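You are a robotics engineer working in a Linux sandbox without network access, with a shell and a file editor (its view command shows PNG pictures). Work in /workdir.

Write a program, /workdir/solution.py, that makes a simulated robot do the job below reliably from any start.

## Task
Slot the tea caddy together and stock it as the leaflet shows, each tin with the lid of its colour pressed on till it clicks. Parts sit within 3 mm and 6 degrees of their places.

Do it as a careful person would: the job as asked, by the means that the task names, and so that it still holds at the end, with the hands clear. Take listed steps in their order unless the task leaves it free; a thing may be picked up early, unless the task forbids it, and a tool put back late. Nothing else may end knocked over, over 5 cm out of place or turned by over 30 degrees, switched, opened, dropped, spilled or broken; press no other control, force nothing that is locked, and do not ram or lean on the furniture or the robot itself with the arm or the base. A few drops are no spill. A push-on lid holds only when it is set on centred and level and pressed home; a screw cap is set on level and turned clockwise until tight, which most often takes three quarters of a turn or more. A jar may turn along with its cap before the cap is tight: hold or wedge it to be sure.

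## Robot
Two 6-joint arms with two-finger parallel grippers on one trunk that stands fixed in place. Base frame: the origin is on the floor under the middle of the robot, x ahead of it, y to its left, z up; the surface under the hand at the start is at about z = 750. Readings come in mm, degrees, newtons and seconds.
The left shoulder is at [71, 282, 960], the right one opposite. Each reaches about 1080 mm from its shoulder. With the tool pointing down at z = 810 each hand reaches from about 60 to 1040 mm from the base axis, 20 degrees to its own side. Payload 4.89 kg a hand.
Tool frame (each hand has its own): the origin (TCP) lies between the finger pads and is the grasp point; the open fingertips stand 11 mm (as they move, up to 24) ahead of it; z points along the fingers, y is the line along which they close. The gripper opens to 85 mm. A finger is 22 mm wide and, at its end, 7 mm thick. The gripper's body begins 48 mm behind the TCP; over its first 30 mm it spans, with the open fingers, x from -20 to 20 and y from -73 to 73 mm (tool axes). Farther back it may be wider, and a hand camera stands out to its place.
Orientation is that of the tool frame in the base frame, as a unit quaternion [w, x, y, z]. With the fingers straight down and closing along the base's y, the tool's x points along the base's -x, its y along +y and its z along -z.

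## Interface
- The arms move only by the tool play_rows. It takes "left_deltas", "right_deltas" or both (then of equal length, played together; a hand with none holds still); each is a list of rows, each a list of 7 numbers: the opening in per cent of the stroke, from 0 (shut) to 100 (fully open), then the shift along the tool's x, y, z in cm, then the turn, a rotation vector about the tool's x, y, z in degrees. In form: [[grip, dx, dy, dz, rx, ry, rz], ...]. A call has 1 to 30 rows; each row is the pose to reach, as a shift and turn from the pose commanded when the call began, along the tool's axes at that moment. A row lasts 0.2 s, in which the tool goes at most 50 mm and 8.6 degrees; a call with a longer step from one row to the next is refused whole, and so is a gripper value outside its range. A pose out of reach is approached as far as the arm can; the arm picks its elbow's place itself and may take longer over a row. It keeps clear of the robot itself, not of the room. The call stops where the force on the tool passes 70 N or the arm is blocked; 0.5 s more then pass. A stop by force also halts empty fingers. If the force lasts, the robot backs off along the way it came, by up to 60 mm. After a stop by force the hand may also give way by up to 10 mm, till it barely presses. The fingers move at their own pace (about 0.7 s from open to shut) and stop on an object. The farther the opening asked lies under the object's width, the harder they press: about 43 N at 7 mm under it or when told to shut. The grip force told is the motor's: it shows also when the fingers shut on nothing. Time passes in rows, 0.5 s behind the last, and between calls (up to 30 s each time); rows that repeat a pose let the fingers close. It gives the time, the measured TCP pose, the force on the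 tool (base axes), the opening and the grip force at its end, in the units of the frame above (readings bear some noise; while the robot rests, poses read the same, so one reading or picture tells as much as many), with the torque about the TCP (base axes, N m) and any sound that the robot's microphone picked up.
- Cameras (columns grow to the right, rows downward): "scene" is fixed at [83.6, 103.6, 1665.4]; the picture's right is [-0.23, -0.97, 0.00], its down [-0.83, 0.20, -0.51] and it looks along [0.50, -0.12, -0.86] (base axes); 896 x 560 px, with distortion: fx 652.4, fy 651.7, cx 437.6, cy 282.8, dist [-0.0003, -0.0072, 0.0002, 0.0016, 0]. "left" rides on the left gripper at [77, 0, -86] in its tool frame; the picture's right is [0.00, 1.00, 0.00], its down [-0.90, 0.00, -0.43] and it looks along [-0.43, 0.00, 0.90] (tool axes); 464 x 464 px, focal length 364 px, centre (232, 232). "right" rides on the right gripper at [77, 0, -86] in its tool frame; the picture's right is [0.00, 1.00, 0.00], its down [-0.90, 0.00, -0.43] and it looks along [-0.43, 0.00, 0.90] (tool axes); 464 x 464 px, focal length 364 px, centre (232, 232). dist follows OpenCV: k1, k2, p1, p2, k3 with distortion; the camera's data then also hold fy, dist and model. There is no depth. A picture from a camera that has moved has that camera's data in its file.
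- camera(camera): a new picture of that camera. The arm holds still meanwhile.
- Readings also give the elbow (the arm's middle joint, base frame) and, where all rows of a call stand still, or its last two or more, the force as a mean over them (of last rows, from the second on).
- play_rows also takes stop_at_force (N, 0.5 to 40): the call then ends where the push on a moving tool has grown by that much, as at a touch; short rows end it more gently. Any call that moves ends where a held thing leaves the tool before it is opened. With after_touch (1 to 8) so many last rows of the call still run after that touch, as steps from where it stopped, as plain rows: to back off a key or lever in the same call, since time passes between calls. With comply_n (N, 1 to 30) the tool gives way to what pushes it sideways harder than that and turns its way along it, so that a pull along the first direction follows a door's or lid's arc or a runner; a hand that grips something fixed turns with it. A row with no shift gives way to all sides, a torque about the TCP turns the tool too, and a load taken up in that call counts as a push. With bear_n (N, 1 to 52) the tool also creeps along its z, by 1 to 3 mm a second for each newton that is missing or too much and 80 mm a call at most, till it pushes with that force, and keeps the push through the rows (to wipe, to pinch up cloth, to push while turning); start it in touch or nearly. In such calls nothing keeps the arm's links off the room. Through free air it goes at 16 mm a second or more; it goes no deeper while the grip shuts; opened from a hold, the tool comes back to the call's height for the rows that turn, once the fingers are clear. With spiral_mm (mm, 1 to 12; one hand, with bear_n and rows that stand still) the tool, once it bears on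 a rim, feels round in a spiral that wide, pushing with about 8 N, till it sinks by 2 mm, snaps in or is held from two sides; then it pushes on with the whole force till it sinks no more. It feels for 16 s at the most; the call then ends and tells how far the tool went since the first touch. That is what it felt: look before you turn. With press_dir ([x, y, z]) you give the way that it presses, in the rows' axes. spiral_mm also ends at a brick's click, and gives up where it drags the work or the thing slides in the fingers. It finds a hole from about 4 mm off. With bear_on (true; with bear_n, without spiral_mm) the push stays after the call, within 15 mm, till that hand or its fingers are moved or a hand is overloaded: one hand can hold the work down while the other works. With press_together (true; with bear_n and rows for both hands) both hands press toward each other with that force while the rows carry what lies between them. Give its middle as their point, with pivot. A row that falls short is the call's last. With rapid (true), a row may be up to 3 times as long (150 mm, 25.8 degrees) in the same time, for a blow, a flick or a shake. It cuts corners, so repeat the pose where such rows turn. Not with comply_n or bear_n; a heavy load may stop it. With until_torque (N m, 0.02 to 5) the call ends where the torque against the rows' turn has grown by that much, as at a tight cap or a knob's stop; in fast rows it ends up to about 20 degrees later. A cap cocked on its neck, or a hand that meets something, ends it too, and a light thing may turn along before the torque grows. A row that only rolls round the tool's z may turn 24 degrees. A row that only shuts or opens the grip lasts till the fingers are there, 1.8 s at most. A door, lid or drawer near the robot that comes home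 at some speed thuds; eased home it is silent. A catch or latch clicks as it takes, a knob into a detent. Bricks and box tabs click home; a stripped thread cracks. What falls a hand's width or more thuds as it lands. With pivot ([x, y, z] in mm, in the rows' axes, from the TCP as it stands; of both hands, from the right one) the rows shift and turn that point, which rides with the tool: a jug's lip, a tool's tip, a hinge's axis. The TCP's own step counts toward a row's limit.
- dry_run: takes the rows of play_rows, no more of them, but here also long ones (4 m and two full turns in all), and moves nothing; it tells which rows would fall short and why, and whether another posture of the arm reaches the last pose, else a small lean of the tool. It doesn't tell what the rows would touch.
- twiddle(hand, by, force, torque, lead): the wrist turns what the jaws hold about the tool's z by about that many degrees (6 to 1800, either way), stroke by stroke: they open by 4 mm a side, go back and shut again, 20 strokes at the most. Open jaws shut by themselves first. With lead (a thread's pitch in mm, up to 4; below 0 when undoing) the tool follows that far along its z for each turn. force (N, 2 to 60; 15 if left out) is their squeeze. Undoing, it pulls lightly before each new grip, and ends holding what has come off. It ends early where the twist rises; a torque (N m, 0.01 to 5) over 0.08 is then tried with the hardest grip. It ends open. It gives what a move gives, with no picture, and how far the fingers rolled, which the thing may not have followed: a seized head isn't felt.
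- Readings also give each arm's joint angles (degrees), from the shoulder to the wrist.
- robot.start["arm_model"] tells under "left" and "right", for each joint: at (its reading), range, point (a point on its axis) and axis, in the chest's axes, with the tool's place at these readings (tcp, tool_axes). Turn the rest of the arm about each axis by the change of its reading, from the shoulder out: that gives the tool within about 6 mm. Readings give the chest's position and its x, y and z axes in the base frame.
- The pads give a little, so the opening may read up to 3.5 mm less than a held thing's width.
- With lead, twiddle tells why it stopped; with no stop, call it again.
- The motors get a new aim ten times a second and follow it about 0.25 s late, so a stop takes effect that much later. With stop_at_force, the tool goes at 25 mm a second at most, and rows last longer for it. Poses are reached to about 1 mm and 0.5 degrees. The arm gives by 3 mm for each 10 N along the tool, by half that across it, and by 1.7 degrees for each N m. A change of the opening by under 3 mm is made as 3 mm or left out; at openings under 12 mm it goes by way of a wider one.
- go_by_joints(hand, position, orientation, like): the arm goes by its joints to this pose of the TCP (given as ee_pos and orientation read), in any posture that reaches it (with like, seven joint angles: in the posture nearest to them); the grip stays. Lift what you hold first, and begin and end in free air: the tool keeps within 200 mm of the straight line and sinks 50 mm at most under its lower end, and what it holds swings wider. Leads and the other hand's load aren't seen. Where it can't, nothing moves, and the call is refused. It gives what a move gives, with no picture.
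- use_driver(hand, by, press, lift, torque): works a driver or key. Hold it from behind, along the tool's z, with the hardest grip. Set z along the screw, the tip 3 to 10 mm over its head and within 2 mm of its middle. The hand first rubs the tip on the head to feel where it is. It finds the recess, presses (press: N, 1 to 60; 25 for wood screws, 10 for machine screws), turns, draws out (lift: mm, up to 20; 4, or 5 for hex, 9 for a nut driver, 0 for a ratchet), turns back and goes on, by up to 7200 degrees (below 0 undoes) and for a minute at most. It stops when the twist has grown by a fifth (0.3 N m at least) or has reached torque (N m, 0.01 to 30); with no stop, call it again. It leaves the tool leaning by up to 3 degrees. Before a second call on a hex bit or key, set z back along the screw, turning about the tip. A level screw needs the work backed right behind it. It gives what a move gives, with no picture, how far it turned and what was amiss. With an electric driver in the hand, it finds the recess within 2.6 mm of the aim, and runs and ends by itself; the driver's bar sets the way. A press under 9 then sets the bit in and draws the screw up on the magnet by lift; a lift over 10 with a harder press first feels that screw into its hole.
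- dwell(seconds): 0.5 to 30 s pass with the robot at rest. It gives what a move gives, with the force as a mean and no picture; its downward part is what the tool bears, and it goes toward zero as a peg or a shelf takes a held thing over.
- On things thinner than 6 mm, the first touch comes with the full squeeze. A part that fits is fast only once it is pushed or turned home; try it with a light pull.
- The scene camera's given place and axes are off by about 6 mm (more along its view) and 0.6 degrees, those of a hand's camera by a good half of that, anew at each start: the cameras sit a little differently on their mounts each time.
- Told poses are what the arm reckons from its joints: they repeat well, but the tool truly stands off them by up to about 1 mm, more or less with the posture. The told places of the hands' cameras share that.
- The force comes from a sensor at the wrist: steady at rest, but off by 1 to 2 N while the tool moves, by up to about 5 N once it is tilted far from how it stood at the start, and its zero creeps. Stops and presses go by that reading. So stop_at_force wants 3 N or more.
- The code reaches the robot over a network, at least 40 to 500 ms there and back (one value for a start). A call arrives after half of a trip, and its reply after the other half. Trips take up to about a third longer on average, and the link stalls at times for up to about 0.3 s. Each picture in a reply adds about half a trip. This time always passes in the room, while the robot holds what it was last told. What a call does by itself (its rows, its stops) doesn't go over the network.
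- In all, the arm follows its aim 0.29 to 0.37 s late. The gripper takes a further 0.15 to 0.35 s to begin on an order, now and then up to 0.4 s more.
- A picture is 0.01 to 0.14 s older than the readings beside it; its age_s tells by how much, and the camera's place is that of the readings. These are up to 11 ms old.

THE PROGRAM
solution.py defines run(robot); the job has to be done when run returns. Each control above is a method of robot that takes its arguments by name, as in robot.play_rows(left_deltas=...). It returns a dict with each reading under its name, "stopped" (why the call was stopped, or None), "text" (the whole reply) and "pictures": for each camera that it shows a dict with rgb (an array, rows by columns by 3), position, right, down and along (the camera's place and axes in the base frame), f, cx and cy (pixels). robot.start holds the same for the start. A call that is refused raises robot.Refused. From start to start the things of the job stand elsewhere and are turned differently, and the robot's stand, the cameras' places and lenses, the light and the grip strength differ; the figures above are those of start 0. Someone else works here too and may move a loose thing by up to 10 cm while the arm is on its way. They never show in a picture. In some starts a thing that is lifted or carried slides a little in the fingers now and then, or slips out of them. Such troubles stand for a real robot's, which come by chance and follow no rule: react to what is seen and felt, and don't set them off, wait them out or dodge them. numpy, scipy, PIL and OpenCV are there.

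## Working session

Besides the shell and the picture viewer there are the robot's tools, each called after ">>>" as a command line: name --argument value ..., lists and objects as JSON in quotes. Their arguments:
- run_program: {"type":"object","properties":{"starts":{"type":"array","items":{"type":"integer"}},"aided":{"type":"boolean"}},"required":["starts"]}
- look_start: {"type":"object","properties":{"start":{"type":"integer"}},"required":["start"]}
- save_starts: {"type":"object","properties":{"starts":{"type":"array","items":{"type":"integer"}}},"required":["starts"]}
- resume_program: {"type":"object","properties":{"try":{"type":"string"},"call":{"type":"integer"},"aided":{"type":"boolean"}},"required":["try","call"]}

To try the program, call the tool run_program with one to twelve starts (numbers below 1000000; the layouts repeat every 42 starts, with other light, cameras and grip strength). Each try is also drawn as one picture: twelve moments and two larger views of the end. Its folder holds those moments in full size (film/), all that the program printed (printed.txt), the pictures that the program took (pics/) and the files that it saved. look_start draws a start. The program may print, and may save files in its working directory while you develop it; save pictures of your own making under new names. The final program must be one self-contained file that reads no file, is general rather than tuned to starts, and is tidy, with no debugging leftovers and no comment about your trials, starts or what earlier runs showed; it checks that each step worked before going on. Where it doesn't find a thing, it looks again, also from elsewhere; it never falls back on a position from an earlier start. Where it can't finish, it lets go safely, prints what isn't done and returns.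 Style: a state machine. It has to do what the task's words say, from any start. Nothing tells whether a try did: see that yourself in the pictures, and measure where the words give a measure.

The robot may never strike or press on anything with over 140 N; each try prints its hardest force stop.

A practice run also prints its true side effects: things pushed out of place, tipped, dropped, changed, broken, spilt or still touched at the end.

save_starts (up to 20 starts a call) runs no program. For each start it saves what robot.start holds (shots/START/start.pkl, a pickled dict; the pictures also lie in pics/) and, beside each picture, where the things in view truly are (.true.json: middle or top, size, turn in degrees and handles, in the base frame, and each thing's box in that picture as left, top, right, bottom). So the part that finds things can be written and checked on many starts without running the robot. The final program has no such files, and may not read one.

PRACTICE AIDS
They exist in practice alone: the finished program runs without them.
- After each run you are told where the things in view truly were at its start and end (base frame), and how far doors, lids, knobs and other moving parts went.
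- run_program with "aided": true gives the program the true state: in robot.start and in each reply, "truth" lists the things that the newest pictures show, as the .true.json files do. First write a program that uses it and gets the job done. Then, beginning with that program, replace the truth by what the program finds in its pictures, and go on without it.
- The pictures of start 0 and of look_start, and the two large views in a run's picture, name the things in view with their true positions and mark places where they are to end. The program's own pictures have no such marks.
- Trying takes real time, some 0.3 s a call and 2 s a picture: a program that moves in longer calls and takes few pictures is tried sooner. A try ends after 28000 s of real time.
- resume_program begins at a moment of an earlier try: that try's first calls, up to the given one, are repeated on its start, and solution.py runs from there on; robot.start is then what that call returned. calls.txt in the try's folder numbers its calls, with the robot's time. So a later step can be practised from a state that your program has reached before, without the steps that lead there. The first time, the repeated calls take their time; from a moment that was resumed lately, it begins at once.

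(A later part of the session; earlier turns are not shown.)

```bash
cd /workdir; cat src/f_find.py src/g_stock.py; cat src/i_plan.py
```

```text
# ---------------------------------------------------------------- finding the fixtures

def plan_view(view, image, frame, size, step):
    """An image of this view, redrawn on the xy plane of frame, from its origin on."""
    x, y = np.meshgrid(np.arange(0, size[0], step), np.arange(0, size[1], step))
    return lookup(image, view.project(apply(frame, np.stack([x, y, 0 * x], -1))))


def base_candidates(view, count=4):
    """Poses at which this view shows a patch of the base's colour, size and stripes."""
    step, corner = 4.0, np.array([0.0, -800.0, TABLE_Z + BASE_TOP])
    board = plan_view(view, view.likeness("board") * view.clear, pose(corner), (1100, 1600), step)
    value = plan_view(view, np.log(view.hsv[..., 2]), pose(corner), (1100, 1600), step)
    stripes = np.clip(3 * (ndimage.grey_closing(value, 5) - value), 0, 1) * ndimage.minimum_filter(ndimage.grey_closing(board, 5), 5)
    x, y = np.meshgrid(*[np.arange(-44, 45) * step] * 2)
    yaws, scores = np.arange(0, 180, 4.0), []
    for yaw in yaws:
        u, v, _ = np.moveaxis(np.abs(np.stack([x, y, 0 * x], -1) @ turn(Z * yaw)), -1, 0)
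        inside, near = (u < 123) & (v < 90), (u < 145) & (v < 112)
        groove = (np.abs(u % PITCH - PITCH / 2) < 5) & (u < 110) & (v < 78)
        patch = inside / inside.sum() - 0.7 * (near & ~inside) / (near & ~inside).sum()
        lines = groove / groove.sum() - inside / inside.sum()
        scores.append(cv2.filter2D(board, -1, patch.astype(np.float32), borderType=cv2.BORDER_CONSTANT)
                      + cv2.filter2D(stripes, -1, lines.astype(np.float32), borderType=cv2.BORDER_CONSTANT))
    scores, found = np.array(scores), []
    for _ in range(count):
        k, row, column = np.unravel_index(scores.argmax(), scores.shape)
        if scores[k, row, column] < 0.3:
            break
        found.append(flat(corner + (column * step, row * step, -BASE_TOP), yaws[k]))
        scores[:, max(row - 12, 0):row + 13, max(column - 12, 0):column + 13] = 0
    return found


def locate_base(view):
    """The base's pose as this view shows it, its back turned away from the robot; None if it is not there."""
    best, found = 0.45, None
    for T in base_candidates(view):
        T = sweep(GROOVED_BASE, T, [view], x=(12, 3), y=(15, 3), rz=(6, 1.5))
        T, support = refine(GROOVED_BASE, T, [view], ON_TABLE)
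        support *= min(1.0, len(GROOVED_BASE.edges(T, view)[0]) / len(GROOVED_BASE.points) + 0.2)
        if support > best:
            best, found = support, T if T[:2, 1] @ T[:2, 3] > 0 else T @ flat((0, 0, 0), 180)
    return found


def locate_table(base, views):
    """The frame of the table's front left corner; None if the views do not bear it out."""
    grid = base @ pose_grid(np.eye(4), x=(48, 4), y=(48, 4), rz=(12, 1.5)) @ inv(BASE_ON_TABLE)
    T = grid[edge_scores(TABLE, grid, views, BASE.at(base), 5.0).argmax()]
    T, support = refine(TABLE, T, views, (15, 15, 2, 0, 0, 2), BASE.at(base), (6, 4, 2))
    return flat((*T[:2, 3], TABLE_Z), heading(T[:3, 0])) if support > 0.25 else None


def locate_fixture(shape, T, views, hiders, span):
    """The pose of something that stands level within span of T, and the share of its edges borne out."""
    views = sorted(views, key=lambda view: -len(shape.edges(T, view, hiders)[0]))[:4]
    T = sweep(shape, T, views, hiders, x=(span, 5), y=(span, 5), rz=(12, 1.5))
    return refine(shape, T, views, ON_TABLE, hiders, (5, 3, 2, 1.5))


def read_leaflet(leaflet, views, hiders):
    """The colours of the tins, the pots and the clips from left to right, as the plan on the leaflet shows them."""
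    def row(height, half_size, colours):
        x, y = np.meshgrid(np.linspace(-1, 1, 5) * half_size[0], np.linspace(-1, 1, 5) * half_size[1])
        shares = np.zeros((3, 3))
        for column, view in itertools.product(range(3), views):
            points = apply(leaflet @ SHEET, np.stack([x + PLAN_MIDDLE + (column - 1) * PLAN_PITCH, y + height, 0 * x], -1))
            points = points.reshape(-1, 3)
            if not any(solid.hides(view.eye, points, 2.0).any() for solid in hiders):
                shares[column] += [lookup(view.likeness(c) * view.clear, view.project(points)).mean() for c in colours]
        orders = sorted(itertools.permutations(range(3)), key=lambda order: -shares[range(3), order].sum())
        lead = shares[range(3), orders[0]].sum() - shares[range(3), orders[1]].sum()
        return [colours[i] for i in orders[0]] if lead > 0.25 else None

    return row(PLAN_TINS, (5, 5), TEA_COLOURS), row(PLAN_POTS, (8, 5), POT_COLOURS)

# ---------------------------------------------------------------- finding loose things

def merit_of(found):
    return found[1]


def resting(shape, poses, platforms):
    """Level poses brought down on the table or the nearest platform, or tipped where they lie across its edge."""
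    poses = np.array(poses).reshape(-1, 4, 4)
    platform = min(platforms, key=lambda solid: solid.distance(poses[:, :3, 3].mean(0)))
    floor, rise = platform.T[2, 3] - platform.half[2], 2 * platform.half[2]
    corners = shape.solids[0].corners() @ poses[:, :3, :3].transpose(0, 2, 1)
    poses[:, 2, 3] = floor - corners[..., 2].min(1)
    middle = (poses[:, :3, 3] + corners.mean(1)) * (1, 1, 0) + floor * Z
    local = platform.local(middle)
    beyond = (local - np.clip(local, -platform.half, platform.half)) * (1, 1, 0) @ platform.T[:3, :3].T
    outside, away = np.linalg.norm(beyond, axis=1), unit(beyond)
    extent = ((corners - corners.mean(1, keepdims=True)) * away[:, None]).sum(2).max(1)
    tilt = np.where((outside > 0) & (outside < extent), np.degrees(np.arctan2(rise, outside + extent)), 0)
    tipping, heel = turn(np.cross(Z, away) * tilt[:, None]), middle + away * extent[:, None]
    poses[:, :3, 3] = heel + (tipping @ (poses[:, :3, 3] - heel)[..., None])[..., 0] + rise * (outside == 0)[:, None] * Z
    poses[:, :3, :3] = tipping @ poses[:, :3, :3]
    return poses


def colour_share(shape, T, colour, views, hiders=(), expected=False):
    """How much of the thing's visible body shows that colour; where little of it shows, an expected one gets the benefit."""
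    skin, shares = shape.solids[0].skin(min(4.0, shape.solids[0].half.min() / 2)), []
    skin = skin[skin[:, 2] < 62] if shape is TIN else skin
    for view in views:
        eye = apply(inv(T), view.eye)
        seen = ~np.any([solid.hides(eye, skin, -0.3) for solid in shape.solids], 0)
        points = apply(T, skin[seen & (shape.solids[0].distance(skin + unit(eye - skin)) > 0.15)])
        uv = view.project(points[view.sees(points, hiders)])
        shares.extend(lookup(view.likeness(colour), uv))
    return float(np.sum(shares) + expected * max(20 - len(shares), 0)) / max(len(shares), 20)


def colour_peaks(colour, size, height, views, table, known, count):
    """Places on the table where the views agree on a patch of that colour at that height, among no known things."""
    step, frame, sums = 3.0, table @ pose((0, 0, height)), 0
    for view in views:
        free = view.clear * ~view.cover(known, 2)
        image = view.likeness(colour) * (view.cover(TABLE.at(table)) if colour == "white" else 1)
        sums = sums + plan_view(view, np.dstack([image * free, free]), frame, (TABLE_WIDTH, 800), step)
    votes = ndimage.gaussian_filter(sums[..., 0] / (sums[..., 1] + 0.7), size / 4 / step)
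    rows, columns = np.nonzero((votes == ndimage.maximum_filter(votes, 9)) & (votes > 0.03))
    return [apply(table, (columns[i] * step, rows[i] * step, 0)) for i in np.argsort(-votes[rows, columns])[:count]]


def stances(shape, place, platforms, stance):
    """Poses in which a thing may rest, turned by stance, with its middle near this place."""
    oblong = not shape.solids[0].cylinder or stance[2, 2] < 0.5
    span, step = (12, 2) if shape is CLIP else (27, 3)
    level = pose_grid(pose(place), x=(span, step), y=(span, step), **({"rz": (90, 7.5)} if oblong else {}))
    return resting(shape, level @ pose(axes=stance) @ pose(-shape.solids[0].T[:3, 3]), platforms)


def best_of(shape, poses, views, hiders, tolerance):
    """Of many poses near each other, the one whose edges fit best."""
    groups = np.round(poses[:, :3, 0] / 0.5) @ (1, 10, 100)
    scores = np.zeros(len(poses))
    for group in np.unique(groups):
        scores[groups == group] = edge_scores(shape, poses[groups == group], views, hiders, tolerance, 60)
    return poses[scores.argmax()]


def nearest_views(views, place, count, hiders=()):
    """The views that show a place best: near, and with nothing in the way."""
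    marks = place + np.vstack([18 * np.eye(3), -18 * np.eye(3)[:2]])
    merits = [view.sees(marks, hiders).mean() ** 2 / np.linalg.norm(view.eye - place) for view in views]
    return [views[i] for i in np.argsort(merits)[::-1][:count] if merits[i] > 0]


def fit_loose(shape, colour, T, views, hiders, play=None, expected=False):
    """The pose fitted from near T, and a merit from 0 to 1 for how well edges and colour bear it out.

    With play, the thing keeps its height and tilt; it may shift so far along its x and y and turn so far.
    A thing that is expected there needs to show less of its colour than one that is searched for."""
    slack = (6, 6, 2, 5, 5, 0) if shape.solids[0].cylinder else (5, 5, 3, 8, 8, 8) if shape is CLIP else (3, 2, 2, 2, 1, 1)
    about = T
    if play is not None:
        slack, about = (*play[:2], 0.05, 0.05, 0.05, min(play[2], slack[5])), flat(T[:3, 3], heading(T[:3, 0]))
    T, support = refine(shape, T, views, slack, hiders, (3, 2.5, 2, 1.5), about=about)
    return T, support * min(1.0, colour_share(shape, T, colour, views, hiders, expected) / (0.25 if expected else 0.55))


def slot_contrast(clip, height, views, hiders):
    """How clearly the views show a slot along a clip's narrow face at that height; None if they do not show the face."""
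    x, y = np.meshgrid(np.linspace(-15, 15, 12), np.linspace(-3.6, 3.6, 13))
    points = apply(clip, np.stack([x, y, height + 0 * x], -1))
    outward = clip[:3, 2] * np.sign(height - CLIP_HEIGHT / 2)
    contrasts = []
    for view in views:
        seen = view.sees(points.reshape(-1, 3), hiders).reshape(x.shape).all(0)
        if seen.sum() > 4 and angle_between(outward, view.eye - points[6, 6]) < 62:
            profile = np.median(lookup(view.smooth, view.project(points[:, seen])).sum(2), 1)
            bends = profile - np.linspace(profile[0], profile[-1], len(profile))
            contrasts.append(np.ptp(bends) / (profile.max() + 30))
    return max(contrasts, default=None)


def fit_near(shape, colour, place, views, platforms, fins, known):
    """The likeliest pose of a loose thing whose middle is near this place, and its merit."""
    starts = [stances(shape, place, platforms, stance) for stance in [np.eye(3)] + [turn(X * 90)] * (shape is CLIP)]
    if shape is CLIP:
        starts += [pose_grid(fin.T @ pose((0, 0, FIN_TOP / 2 - CLIP_DEPTH)), x=(8, 2), z=(2, 2))
                   for fin in fins if fin.distance(place) < 20]
    return max((fit_loose(shape, colour, best_of(shape, poses, views, known, 2.5), views, known) for poses in starts), key=merit_of)


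def find_loose(shape, colour, views, table, platforms, fins, known):
    """The likeliest pose of a loose thing among the known solids, and its merit."""
    size, height = 2 * shape.solids[0].half[0], min(2 * shape.solids[0].half[2], 20)
    height = POT_HEIGHT + 5 if shape is POT and colour == "white" else height
    best = None, 0.0
    for place in colour_peaks(colour, size, height, views, table, known, 8):
        near = nearest_views(views, place + height * Z, 5, known)
        found = fit_near(shape, colour, place, near, platforms, fins, known) if near else best
        if near and 0.3 < found[1] < 0.8:
            middle = apply(found[0], shape.solids[0].T[:3, 3])
            found = max(found, fit_near(shape, colour, middle, near, platforms, fins, known), key=merit_of)
        if found[1] > best[1] and TABLE.solids[0].distance(apply(inv(table), found[0][:3, 3]) * (1, 1, 0)) < 2:
            best = found
        if best[1] > 0.7:
            break
    return best


# ---------------------------------------------------------------- planning a move

Grasp = collections.namedtuple("Grasp", "tool width cost twist", defaults=[0.0])
# Of a kind of part: the turns that leave it the same, its grasps, the heights over its seat at which it enters
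# and below which it cannot be caught on an edge, the push that takes it home, and its play there.
Kind = collections.namedtuple("Kind", "turns grasps entry engaged push play")
Plan = collections.namedtuple("Plan", "arm grasp opening turn target cost")
APPROACH, JAW_PLAY, RELEASE_PLAY, LEAST_GAP = 75.0, 11.0, 6.5, 0.7


def pinch(tip, axes, width, cost):
    """The grasp that brings the middle of the fingertips to tip when they have closed to width."""
    return Grasp(pose(np.asarray(tip) - fingertip(width) * axes[:, 2], axes), width, cost)


def from_above(width, floors, leans, places=(0,), yaw=0.0, cost=0.0):
    """Grasps whose fingertips reach down to one of the floors, the first of which is the best."""
    return [pinch((x, 0, floor + FINGER_HALF_WIDTH * abs(np.sin(np.radians(lean)))), hand_down(yaw, lean), width,
                  cost + abs(lean) / 6 + abs(floor - floors[0]) / 2 + abs(x) / 6)
            for floor, lean, x in itertools.product(floors, leans, places)]


def slanted_clip_grasps():
    """Grasps by a clip's ends that keep clear of the table both while it lies and when it stands."""
    grasps = []
    for slant, back, side in itertools.product((25, 35, 45, 55, 65), (0, 3), (90, -90)):
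        sine, cosine = np.sin(np.radians(slant)), np.cos(np.radians(slant))
        tip = (0, 4.0 - back - FINGER_HALF_WIDTH * cosine, 1.5 + FINGER_HALF_WIDTH * sine)
        grasps.append(pinch(tip, turn(X * slant) @ hand_down(side), 40, back + abs(slant - 45) / 10))
    return grasps


LEANS = (0, 15, -15, 28, -28, 38, -38, 48, -48)
ROUND, TWO_WAYS = np.arange(0, 360, 15), (0, 180)
KINDS = {SHORT_WALL: Kind(TWO_WAYS, from_above(5, (30,), LEANS, (0, 24, -24, 44, -44)), 14, 6.5, 18, (0.5, 0.3, 0.1)),
         LONG_WALL: Kind(TWO_WAYS, from_above(5, (20,), LEANS), 44, 16, 22, (0.5, 0.3, 0.1)),
         TALL_WALL: Kind(TWO_WAYS, from_above(5, (78,), LEANS), 44, 16, 22, (0.5, 0.3, 0.1)),
         TIN: Kind(ROUND, from_above(52, (48.5, 53), LEANS) + from_above(48, (65,), (0,), cost=1), 44, 14, 0, (5, 5, 0)),
         POT: Kind(ROUND, from_above(50, (49, 56), LEANS), 48, 14, 0, (5, 5, 0)),
         LID: Kind(ROUND, from_above(54.6, (2, 5, 7.5), LEANS), 10, 4, 22, (3, 3, 0)),
         CLIP: Kind(TWO_WAYS, from_above(11, (5, 9), LEANS, (0, 9, -9)), 18, 10, 25, (10, 0.6, 0.5))}
END_GRASPS = from_above(40, (4, 9), LEANS, yaw=90)
SLANTED_GRASPS = slanted_clip_grasps()
LYING_GRASPS = [pinch((0, depth - FINGER_HALF_WIDTH * abs(np.sin(np.radians(lean))), CLIP_HEIGHT / 2),
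                      turn(X * 90) @ hand_down(yaw, lean), 40 if yaw % 180 else CLIP_HEIGHT, 4 - depth + abs(lean) / 6)
                for depth in (3.5, 1.0) for yaw in (90, 270, 0, 180) for lean in LEANS[:5]]
# The fingers come askew to a standing clip and turn it square as they shut.
TWISTING_GRASPS = [grasp._replace(twist=twist, cost=grasp.cost + abs(twist) / 5)
                   for grasp in from_above(11, (4,), LEANS) for twist in (22, -22, 42, -42)]


def jaws(width, play):
    """An opening that leaves this much play; the gripper does not go straight to the smallest ones."""
    return max(width + play, 12.5)


def headroom(thing, T):
    """How far a thing is raised from T to be clear of its place and of all that may stand on the table."""
    return max(KINDS[thing.shape].entry + 45, TABLE_Z + 100 - T[2, 3])


class Planner:
    """Chooses the arm and the grasp with which a thing can be both picked up and put down."""

    def __init__(self, cell, thing, ignoring=()):
        self.cell, self.thing, self.kind = cell, thing, KINDS[thing.shape]
        self.room = cell.room((thing, *ignoring))
        self.turns = np.array([flat((0, 0, 0), angle) for angle in self.kind.turns])

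    def cheapest(self, arm, poses, ways, opening, start):
        """The least cost of working at one of the tool poses, coming and going by the ways, and that pose's index."""
        stops = [poses + np.c_[way, np.zeros(len(poses))][:, :, None] * (0, 0, 0, 1) for way in ways]
        spare = np.min([arm.arm_clearance(stop, self.room) for stop in [poses] + stops], 0)
        swing = np.degrees(Rotation.from_matrix(start[:3, :3].T @ poses[:, :3, :3]).magnitude())
        other = self.cell.other(arm)
        crowded = arm.arm_clearance(poses, other.solids(next(other.perches()))) < 10
        bounds = np.where((spare > 0) & (poses[:, 2, 2] < -0.3), np.maximum(20 - spare, 0) / 6 + swing / 150 + 8 * crowded, np.inf)
        points, best = hand_points(round(opening)), (np.inf, 0)
        for i in bounds.argsort():
            if bounds[i] + 2 >= best[0]:
                break
            gap = arm.hand_clearance(poses[i], points, self.room)[0]
            if gap > LEAST_GAP:
                path = [between(poses[i], stop[i], share) for stop in stops for share in (0.1, 0.25, 0.5, 1)]
                passing = arm.hand_clearance(path, points, self.room).min()
                if passing > LEAST_GAP:
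                    best = min(best, (bounds[i] + 12 / min(passing, 8) + 4 / min(gap, 8), i))
        return best

    def pick(self, arm, grasp, T):
        """The cost of taking the thing from T with this grasp, and the turn and the opening that go with it."""
        poses = T @ self.turns @ flat((0, 0, 0), grasp.twist) @ grasp.tool
        ways = [-APPROACH * poses[:, :3, 2], np.tile(headroom(self.thing, T) * Z, (len(poses), 1))]
        span = grasp.width + 2 * self.thing.shape.solids[0].half[0] * abs(np.sin(np.radians(grasp.twist)))
        for play, extra in ((JAW_PLAY, 0), (RELEASE_PLAY, 4)):
            cost, i = self.cheapest(arm, poses, ways, jaws(span, play), arm.aim)
            if cost < np.inf:
                break
        return cost + extra, self.turns[i], jaws(span, play)

    def place(self, arm, in_hand, width, targets, start):
        """The cost of the best way to put the thing, held like this, on one of the targets, and its pose there."""
        places = (np.array(targets)[:, None] @ self.turns).reshape(-1, 4, 4)
        ways = [np.array([headroom(self.thing, T) * Z for T in places])]
        cost, i = self.cheapest(arm, places @ inv(in_hand), ways, jaws(width, RELEASE_PLAY), start)
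        return cost, places[i]

    def plan(self, grasps, targets, source=None):
        """The cheapest plan that takes the thing to one of the targets, or None."""
        source = self.thing.T if source is None else source
        best, least = None, np.inf
        options = [(grasp.cost + (4 if arm.side < 0 else 0), arm, grasp) for arm in self.cell.arms if arm.calibrated
                   for grasp in grasps]
        for cost, arm, grasp in sorted(options, key=lambda option: option[0]):
            if cost + 4 > least or not len(targets):
                break
            picking, turned, opening = self.pick(arm, grasp, source)
            if cost + picking + 2 < least:
                placing, target = self.place(arm, inv(grasp.tool), grasp.width, targets, source @ turned @ grasp.tool)
                if cost + picking + placing < least:
                    least = cost + picking + placing
                    best = Plan(arm, grasp, opening, turned, target, least)
        return best

    def free_spots(self, count=5):
        """Places on the table or the tray with the most room round them, well within reach."""
        cell = self.cell
        u, v = np.meshgrid(np.arange(60, TABLE_WIDTH - 60, 15), np.arange(45, 520, 15))
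        places = apply(cell.table.T, np.stack([u, v, 0 * u], -1).reshape(-1, 3))
        beyond = np.abs(apply(inv(cell.tray.T), places))[:, :2] - TRAY.solids[0].half[:2]
        places[:, 2] += TRAY_TOP * (beyond.max(1) < 0)
        solids = [s for s in self.room if s.distance(places - 3 * Z).min() > 0 or s.T[2, 3] > TABLE_Z + TRAY_TOP]
        room = nearest(places + 10 * Z, solids, 110.0)
        merits = np.where((np.abs(beyond.max(1)) > 34) & (room > 42), room, -np.inf)
        span = np.linalg.norm(places - cell.left.shoulder, axis=1)
        merits -= np.maximum(np.maximum(span - 800, 380 - span), 0) / 2
        spots = []
        while len(spots) < count and merits.max() > -np.inf:
            spots.append(places[merits.argmax()])
            merits[np.linalg.norm(places - spots[-1], axis=1) < 70] = -np.inf
        return spots

    def resting_places(self, lying=False):
        """Poses in which the thing can be set down for a while."""
        cell, shape = self.cell, self.thing.shape
        if shape in RACK_WALLS:
            slots = [cell.rack.T @ rack_slot(i) for i in range(len(RACK_WALLS))]
            walls = [part.T[:3, 3] for part in cell.things([self.thing]) if part.shape in RACK_WALLS]
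            gaps = [min([np.linalg.norm(slot[:3, 3] - wall) for wall in walls] + [90]) for slot in slots]
            return [slot for slot, gap in zip(slots, gaps) if gap > max(max(gaps) - 5, 25)]
        yaws = (0,) if shape.solids[0].cylinder else range(0, 360 if lying else 180, 30)
        stance = pose(axes=turn(X * 90 * lying)) @ pose(-shape.solids[0].T[:3, 3])
        return [resting(shape, flat(spot, yaw) @ stance, cell.platforms()[:1])[0] for spot in self.free_spots() for yaw in yaws]

    def stopover(self, goal=None):
        """A plan that sets the thing down out of the way, and so that it can go on from there to goal; or None."""
        def first(grasps, places, good):
            while places:
                plan = self.plan(grasps, places)
                if plan is None or good(plan.target):
                    return plan
                places = [T for T in places if min(max(apart(T @ turned, plan.target)) for turned in self.turns) > 1]
            return None

        def handy(T):
            return goal is None or self.plan(self.kind.grasps, [goal], T) is not None

        cell, stands = self.cell, self.resting_places()
        if self.thing.shape is not CLIP:
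            return first(self.kind.grasps, stands, handy)
        if upright(self.thing.T):
            free = nearest(self.thing.middle, cell.tray.solids[1:]) > 25
            return first(self.kind.grasps + END_GRASPS + TWISTING_GRASPS * int(free), stands, handy)
        return (first(SLANTED_GRASPS, stands, handy)
                or first(LYING_GRASPS, self.resting_places(lying=True), lambda T: self.plan(SLANTED_GRASPS, stands, T)))
```

```bash
cd /workdir; cat src/h_cell.py
```

```text
# ---------------------------------------------------------------- the robot among its things

CLEAR, SURE, SEEN = 0.82, 0.68, 0.45
SLIDING = (5, 5, 8)


def upright(T):
    return T[2, 2] > 0.8


class Thing:
    """A part or a fixture: what it is, where it was last seen and, while it is held, how it sits in the hand."""

    def __init__(self, name, shape, T=None, colour=None):
        self.name, self.shape, self.T, self.colour = name, shape, T, colour
        self.in_hand, self.width, self.strayed, self.seen = None, None, False, True

    @property
    def solids(self):
        return [] if self.T is None else self.shape.at(self.T)

    @property
    def middle(self):
        return self.solids[0].T[:3, 3]

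    def lies_under(self, point):
        return self.solids[0].distance(point * (1, 1, 0) + self.middle[2] * Z) < 0.1


class Cell:
    """Both arms and all that is known of the room round them."""

    def __init__(self, robot):
        self.robot, self.readings = robot, dict(robot.start)
        self.arms = [Arm(robot, hand, self.readings) for hand in HANDS]
        self.left, self.right = self.arms
        self.table = Thing("table", TABLE)
        self.base = Thing("base", BASE)
        self.tray = Thing("tray", TRAY)
        self.rack = Thing("rack", RACK)
        self.leaflet = Thing("leaflet", LEAFLET)
        self.parts = []
        self.unexplored = [box((260, -1500, 0), (1800, 1500, TABLE_Z + 220))]

    def things(self, without=()):
        everything = [self.table, self.base, self.tray, self.rack, self.leaflet] + self.parts
        return [t for t in everything if t.T is not None and t.in_hand is None and t not in without]

    def hiders(self, without=()):
        return [solid for thing in self.things((self.table, *without)) for solid in thing.solids]

    def other(self, arm):
        return self.right if arm is self.left else self.left

    def room(self, without=()):
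        """All that stands still and must not be touched."""
        wall = [] if self.table.T is None else [ROOM_WALL.moved(self.table.T)]
        return ROBOT_BODY + wall + self.unexplored + [solid for thing in self.things(without) for solid in thing.solids]

    def go(self, arm, goal, grip=None):
        """Takes a free way to goal, parking the other arm first, and elsewhere if it is still in the way."""
        other, room = self.other(arm), self.room()

        def way_past(T):
            return arm.route(goal, room + other.solids(T)) if arm.keeps_off(goal, other.solids(T), -ARM_MARGIN / 2) else None

        if self.table.T is not None and not other.parked:
            self.park(other)
        way = way_past(other.aim)
        if way is None and self.table.T is not None and arm.route(goal, room):
            self.park(other, lambda T: arm.keeps_off(goal, other.solids(T), 20) and way_past(T))
            way = way_past(other.aim)
        if way is None:
            raise NoWay(f"the {arm.hand} arm finds no free way")
        arm.parked = False
        arm.move(*way, grip=grip)

    def park(self, arm, suits=lambda T: True):
        """Draws an arm back to its own side."""
        room = self.room()
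        for goal in arm.perches():
            way = arm.keeps_off(goal, room, 15) and suits(goal) and arm.route(goal, room + self.other(arm).solids())
            if way:
                arm.move(*way)
                break
        arm.parked = True

    def vantages(self, arm, target, distance, without=(), leans=(-25, -10, 5, 20, 35), unlike=(), spread=30.0,
                 toward=None, size=15.0):
        """Tool poses, the handiest first, from which the hand's camera has the target in clear sight.

        The line of sight differs by about spread from those of the views in unlike and is near the direction toward."""
        mount = nudged(CAMERA_MOUNT, arm.mount)
        poses, costs = [], []
        for yaw, lean, scale, aside in itertools.product(range(0, 360, 15), leans, (1.0, 1.25), (0, 14)):
            axes = hand_down(yaw, lean)
            sight = axes @ turn(Y * aside) @ mount[:3, 2]
            T = pose(target - sight * distance * scale - axes @ mount[:3, 3], axes)
            gap, angle = apart(arm.aim, T)
            cost = gap / 200 + angle / 45 + 8 * (scale - 1) + aside / 20 + abs(lean) / 60
            cost += sum(max(0, spread - angle_between(sight, target - view.eye)) / 3 for view in unlike)
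            costs.append(cost + (0 if toward is None else angle_between(sight, toward) / 3))
            poses.append(T)
        poses, costs = np.array(poses), np.array(costs)
        other, hiders = self.other(arm), self.hiders(without)
        room = self.room() + (other.solids() if other.parked else [] if self.table.T is None else other.solids(next(other.perches())))
        spare = arm.arm_clearance(poses, room)
        marks = target + size * np.array([X, -X, Y, -Y, 0 * Z])
        for i in np.flatnonzero(spare > 0):
            eye = apply(poses[i], mount[:3, 3])
            costs[i] += 12 * np.any([solid.hides(eye, marks) for solid in hiders] + [marks[:, 0] > np.inf], 0).mean()
        for i in costs.argsort():
            if spare[i] > 0 and arm.keeps_off(poses[i], room):
                yield poses[i]

    def look(self, arm, target, distance, **options):
        """A view of the target from this hand's camera."""
        for T in itertools.islice(self.vantages(arm, np.asarray(target, float), distance, **options), 12):
            try:
                self.go(arm, T)
                return arm.picture()
            except NoWay:
                continue
        raise NoWay(f"the {arm.hand} hand finds no place to look from")

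    def calibrate(self, arm):
        """Fits the camera's mount, and the base's pose with it, to views of the base from several sides."""
        views = []
        for bearing, slant, x, y in ((0, 0, 90, 0), (0, 0, -90, 0), (-90, 30, 60, 0), (0, 30, 0, 60), (90, 30, -60, 0),
                                     (180, 30, 0, -60)):
            toward = self.base.T[:3, :3] @ turn(Z * bearing) @ turn(-Y * slant) @ -Z
            views.append(self.look(arm, apply(self.base.T, (x, y, BASE_TOP)), 300, without=[self.base], toward=toward,
                                   leans=(-25, 5)))
        first = arm is self.left
        slack, hiders, fits = (8, 8, 3, 0.1, 0.1, 3) if first else (2, 2, 1.5, 0.1, 0.1, 0.2), self.hiders([self.base]), []
        for depth in (0, -6, 6):
            arm.mount = np.r_[0, 0, depth, 0, 0, 0.0]
            T, outline_support = refine(BASE, self.base.T, views, slack, hiders, (12, 8, 5, 3, 2, 1.5), arm)
            _, support = refine(GROOVED_BASE, T, views, np.zeros(6), hiders, (1.5,))
            fits.append((T, (support + outline_support) / 2, arm.mount))
        T, support, arm.mount = max(fits, key=merit_of)
        gap, angle = apart(T, self.base.T)
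        if support < 0.55 or not first and (gap > 5 or angle > 0.8):
            arm.mount = np.zeros(6)
            raise Trouble(f"the {arm.hand} camera does not bear out the base")
        if first:
            self.base.T = T
        else:
            shift = self.base.T[:3, 3] - T[:3, 3]
            arm.shift, arm.aim = arm.shift + shift, shifted(arm.aim, shift)
        arm.calibrated = True
        return views

    def balance(self, arm, views):
        """Notes how warm the tray's grey looks to this hand's camera."""
        x, y = np.meshgrid(np.arange(-122, 123, 5.0), np.arange(-112, 138, 5.0))
        points, samples = apply(self.tray.T, np.stack([x, y, TRAY_TOP + 0 * x], -1).reshape(-1, 3)), []
        for view in views:
            uv = view.project(points[view.sees(points, self.hiders([self.tray]))])
            samples += list(lookup(view.warmth, uv)[lookup(view.hsv, uv)[:, 1] < 0.2])
        if len(samples) < 100:
            raise Trouble(f"the {arm.hand} camera does not show the tray")
        arm.grey = float(np.median(samples))

    def platforms(self):
        return [thing.solids[0] for thing in (self.tray, self.base, self.rack)]

    def riders(self, carrier):
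        """The parts that stand on or in the base or the rack."""
        return [part for part in self.things() if part in self.parts and carrier.lies_under(part.middle)]

    def walled(self, carrier):
        """The shape of the base or the rack together with the walls that stand in it, and all that may hide them."""
        walls = [part for part in self.riders(carrier) if part.shape in RACK_WALLS and part.seen and upright(part.T)]
        parts = [(carrier.shape, np.eye(4))] + [(wall.shape, inv(carrier.T) @ wall.T) for wall in walls]
        return joined(parts, 4), self.hiders([carrier] + walls)

    def shift(self, carrier, T):
        """Notes a new pose of the base or the rack; what stands on it goes along."""
        for part in self.riders(carrier):
            part.T = T @ inv(carrier.T) @ part.T
        carrier.T = T

    def follow(self, carrier, views):
        """Notes just where the views show the base or the rack. Returns False if they show that it is not there."""
        shape, hiders = self.walled(carrier)
        if sum(len(shape.edges(carrier.T, view, hiders)[0]) for view in views) < 40:
            return True
        T, support = refine(shape, carrier.T, views, (1, 1, 0, 0, 0, 0.4), hiders, (4, 2.5, 1.5))
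        if support > SURE:
            self.shift(carrier, T)
        return support > 0.55

    def relocate(self, arm, carrier):
        """Finds the base or the rack again after it has been moved."""
        shape, hiders = self.walled(carrier)
        if carrier is self.base and len(shape.solids) == 1:
            shape = GROOVED_BASE
        self.unexplored = [drum(260, 0, 130).moved(carrier.T)]
        views = []
        for _ in range(3):
            views.append(self.look(arm, carrier.middle, 440, without=[carrier], unlike=views, spread=20, toward=-Z))
        coarse = sweep(shape, carrier.T, views[:2], hiders, x=(114, 6), y=(114, 6), rz=(30, 2.5))
        fine = sweep(shape, coarse, views, hiders, x=(6, 1.5), y=(6, 1.5), rz=(2.4, 0.6))
        T, support = max((refine(shape, start, views, (5, 5, 0, 0, 0, 2), hiders, (4, 3, 2, 1.5))
                          for start in (carrier.T, coarse, fine)), key=merit_of)
        self.unexplored = []
        if support < SEEN:
            raise Lost(f"the {carrier.name} is not to be found")
        self.shift(carrier, T)

    def has_moved(self, arm, carrier, views):
        """Keeps up with the base or the rack. Returns whether it had to be found in a new place."""
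        before = carrier.T
        if self.follow(carrier, views):
            return False
        self.relocate(arm, carrier)
        return max(apart(before, carrier.T)) > 2

    def fit_from(self, thing, T, views, play=None):
        return fit_loose(thing.shape, thing.colour, T, views, self.hiders([thing]), play, expected=thing.T is not None)

    def fit(self, thing, views):
        """The pose of a thing near where it is thought to be, and how well the views bear it out."""
        found = self.fit_from(thing, thing.T, views)
        if found[1] < CLEAR:
            T = sweep(thing.shape, thing.T, views, self.hiders([thing]), x=(6, 1.5), y=(6, 1.5), z=(4.5, 1.5))
            found = max(found, self.fit_from(thing, T, views), key=merit_of)
        return self.grounded(thing, *found, views)

    def fit_level(self, thing, T, views, play=SLIDING):
        """Like fit, for a thing that has the height and the tilt of T and so much play round it."""
        found = self.fit_from(thing, T, views, play)
        if found[1] < CLEAR:
            T = sweep(thing.shape, T, views, self.hiders([thing]), flat(T[:3, 3], heading(T[:3, 0])),
                      x=(1.5 * play[0], 1.5), y=(1.5 * play[1], 1.5))
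            found = max(found, self.fit_from(thing, T, views, play), key=merit_of)
        return found

    def grounded(self, thing, T, merit, views):
        """The pose and merit of a loose thing, made to rest flat on the table or the tray if the views allow that."""
        up = T[:3, np.abs(T[2, :3]).argmax()]
        up = up * np.sign(up[2])
        level = pose(T[:3, 3], turn(unit(np.cross(up, Z)) * angle_between(up, Z)) @ T[:3, :3])
        rest = resting(thing.shape, level, self.platforms())[0]
        if thing.shape in RACK_WALLS or apart(rest, level)[1] > 0.1 or abs(rest[2, 3] - level[2, 3]) > 5 or up[2] < 0.98:
            return T, merit
        found = self.fit_from(thing, rest, views, SLIDING)
        return found if found[1] > merit - 0.08 else (T, merit)

    def fit_held(self, thing, view):
        """How the thing sits in the fingers now, as it may have slid in them; None if the view does not show it."""
        view.held, start, pads = [], view.tool @ thing.in_hand, view.tool @ pose(12 * Z)
        slack = (1.5, 1, 1.5, 1, 1.5, 0.3)
        T, support = refine(thing.shape, start, [view], slack, reaches=(5, 3, 2), about=pads)
        if support < 0.8:
            slid = sweep(thing.shape, start, [view], about=pads, x=(14, 1), z=(14, 1), ry=(20, 2))
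            slid, better = refine(thing.shape, slid, [view], slack, reaches=(4, 3, 2), about=pads)
            if better > support + 0.12:
                T, support = slid, better
        view.held = thing.shape.at(T)
        slide = inv(pads) @ T @ inv(start) @ pads
        step = np.r_[slide[:3, 3], turn_of(slide)] * (1, 0, 1, 0, 1, 0)
        return inv(view.tool) @ stepped(start, step, pads) if support > SEEN else None

    def find(self, thing, views):
        """The likeliest pose of a part whose place is not known, and its merit."""
        if thing.shape not in RACK_WALLS:
            def search(*searched):
                return find_loose(thing.shape, thing.colour, views, self.table.T, self.platforms(), self.tray.solids[1:],
                                  self.hiders(searched))

            found = search(self.tray)
            if found[1] < SEEN and thing.strayed:
                T, merit = search(self.tray, self.base, self.rack)
                found = (T, merit) if merit > SURE else found
            if found[0] is None:
                return found
            return self.grounded(thing, *found, nearest_views(views, found[0][:3, 3] + 20 * Z, 5, self.hiders([self.tray])))
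        slots = [self.rack.T @ rack_slot(i) for i in range(len(RACK_WALLS))]
        slots += [self.base.T @ place for shape, place in WALL_PLACES if shape is thing.shape]
        walls = [part.T[:3, 3] for part in self.things() if part.shape in RACK_WALLS]
        found = [(None, 0.0)]
        for slot in slots:
            if all(np.linalg.norm(slot[:3, 3] - wall) > 12 for wall in walls):
                T = sweep(thing.shape, slot, views, self.hiders(), x=(40, 2), rx=(8, 2))
                found.append(fit_loose(thing.shape, thing.colour, T, views, self.hiders()))
        return max(found, key=merit_of)

    def amiss(self, parts, views):
        """Those of the parts whose places the views show without them."""
        def missing(part):
            hiders, skin = self.hiders([part]), apply(part.T, part.shape.skin)
            showing = [view for view in views if view.sees(skin, hiders).mean() > 0.6]
            return showing and colour_share(part.shape, part.T, part.colour, showing, hiders, True) < 0.2

        return [part for part in parts if missing(part)]

    def inspect(self, arm, thing, unlike=()):
        """A close and slanted view of a thing; of a flat one, from the side of a face."""
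        solid = thing.solids[0]
        across = solid.T[:3, 1] if upright(solid.T) else solid.T[:3, 2]
        eye = unlike[-1].eye if unlike else arm.shoulder
        across = across * np.sign(across @ (thing.middle - eye)) * (-1 if unlike else 1)
        toward = None if solid.cylinder else (0.5 if upright(solid.T) else 0.9) * across - Z
        for scale in (1.0, 1.5):
            try:
                return self.look(arm, thing.middle + 0.5 * solid.half[2] * Z, scale * (190 + solid.half.max()), without=[thing],
                                 toward=toward, unlike=unlike, size=0.6 * min(solid.half[0], 25))
            except NoWay:
                continue
        raise NoWay(f"the {thing.name} cannot be looked at")
```

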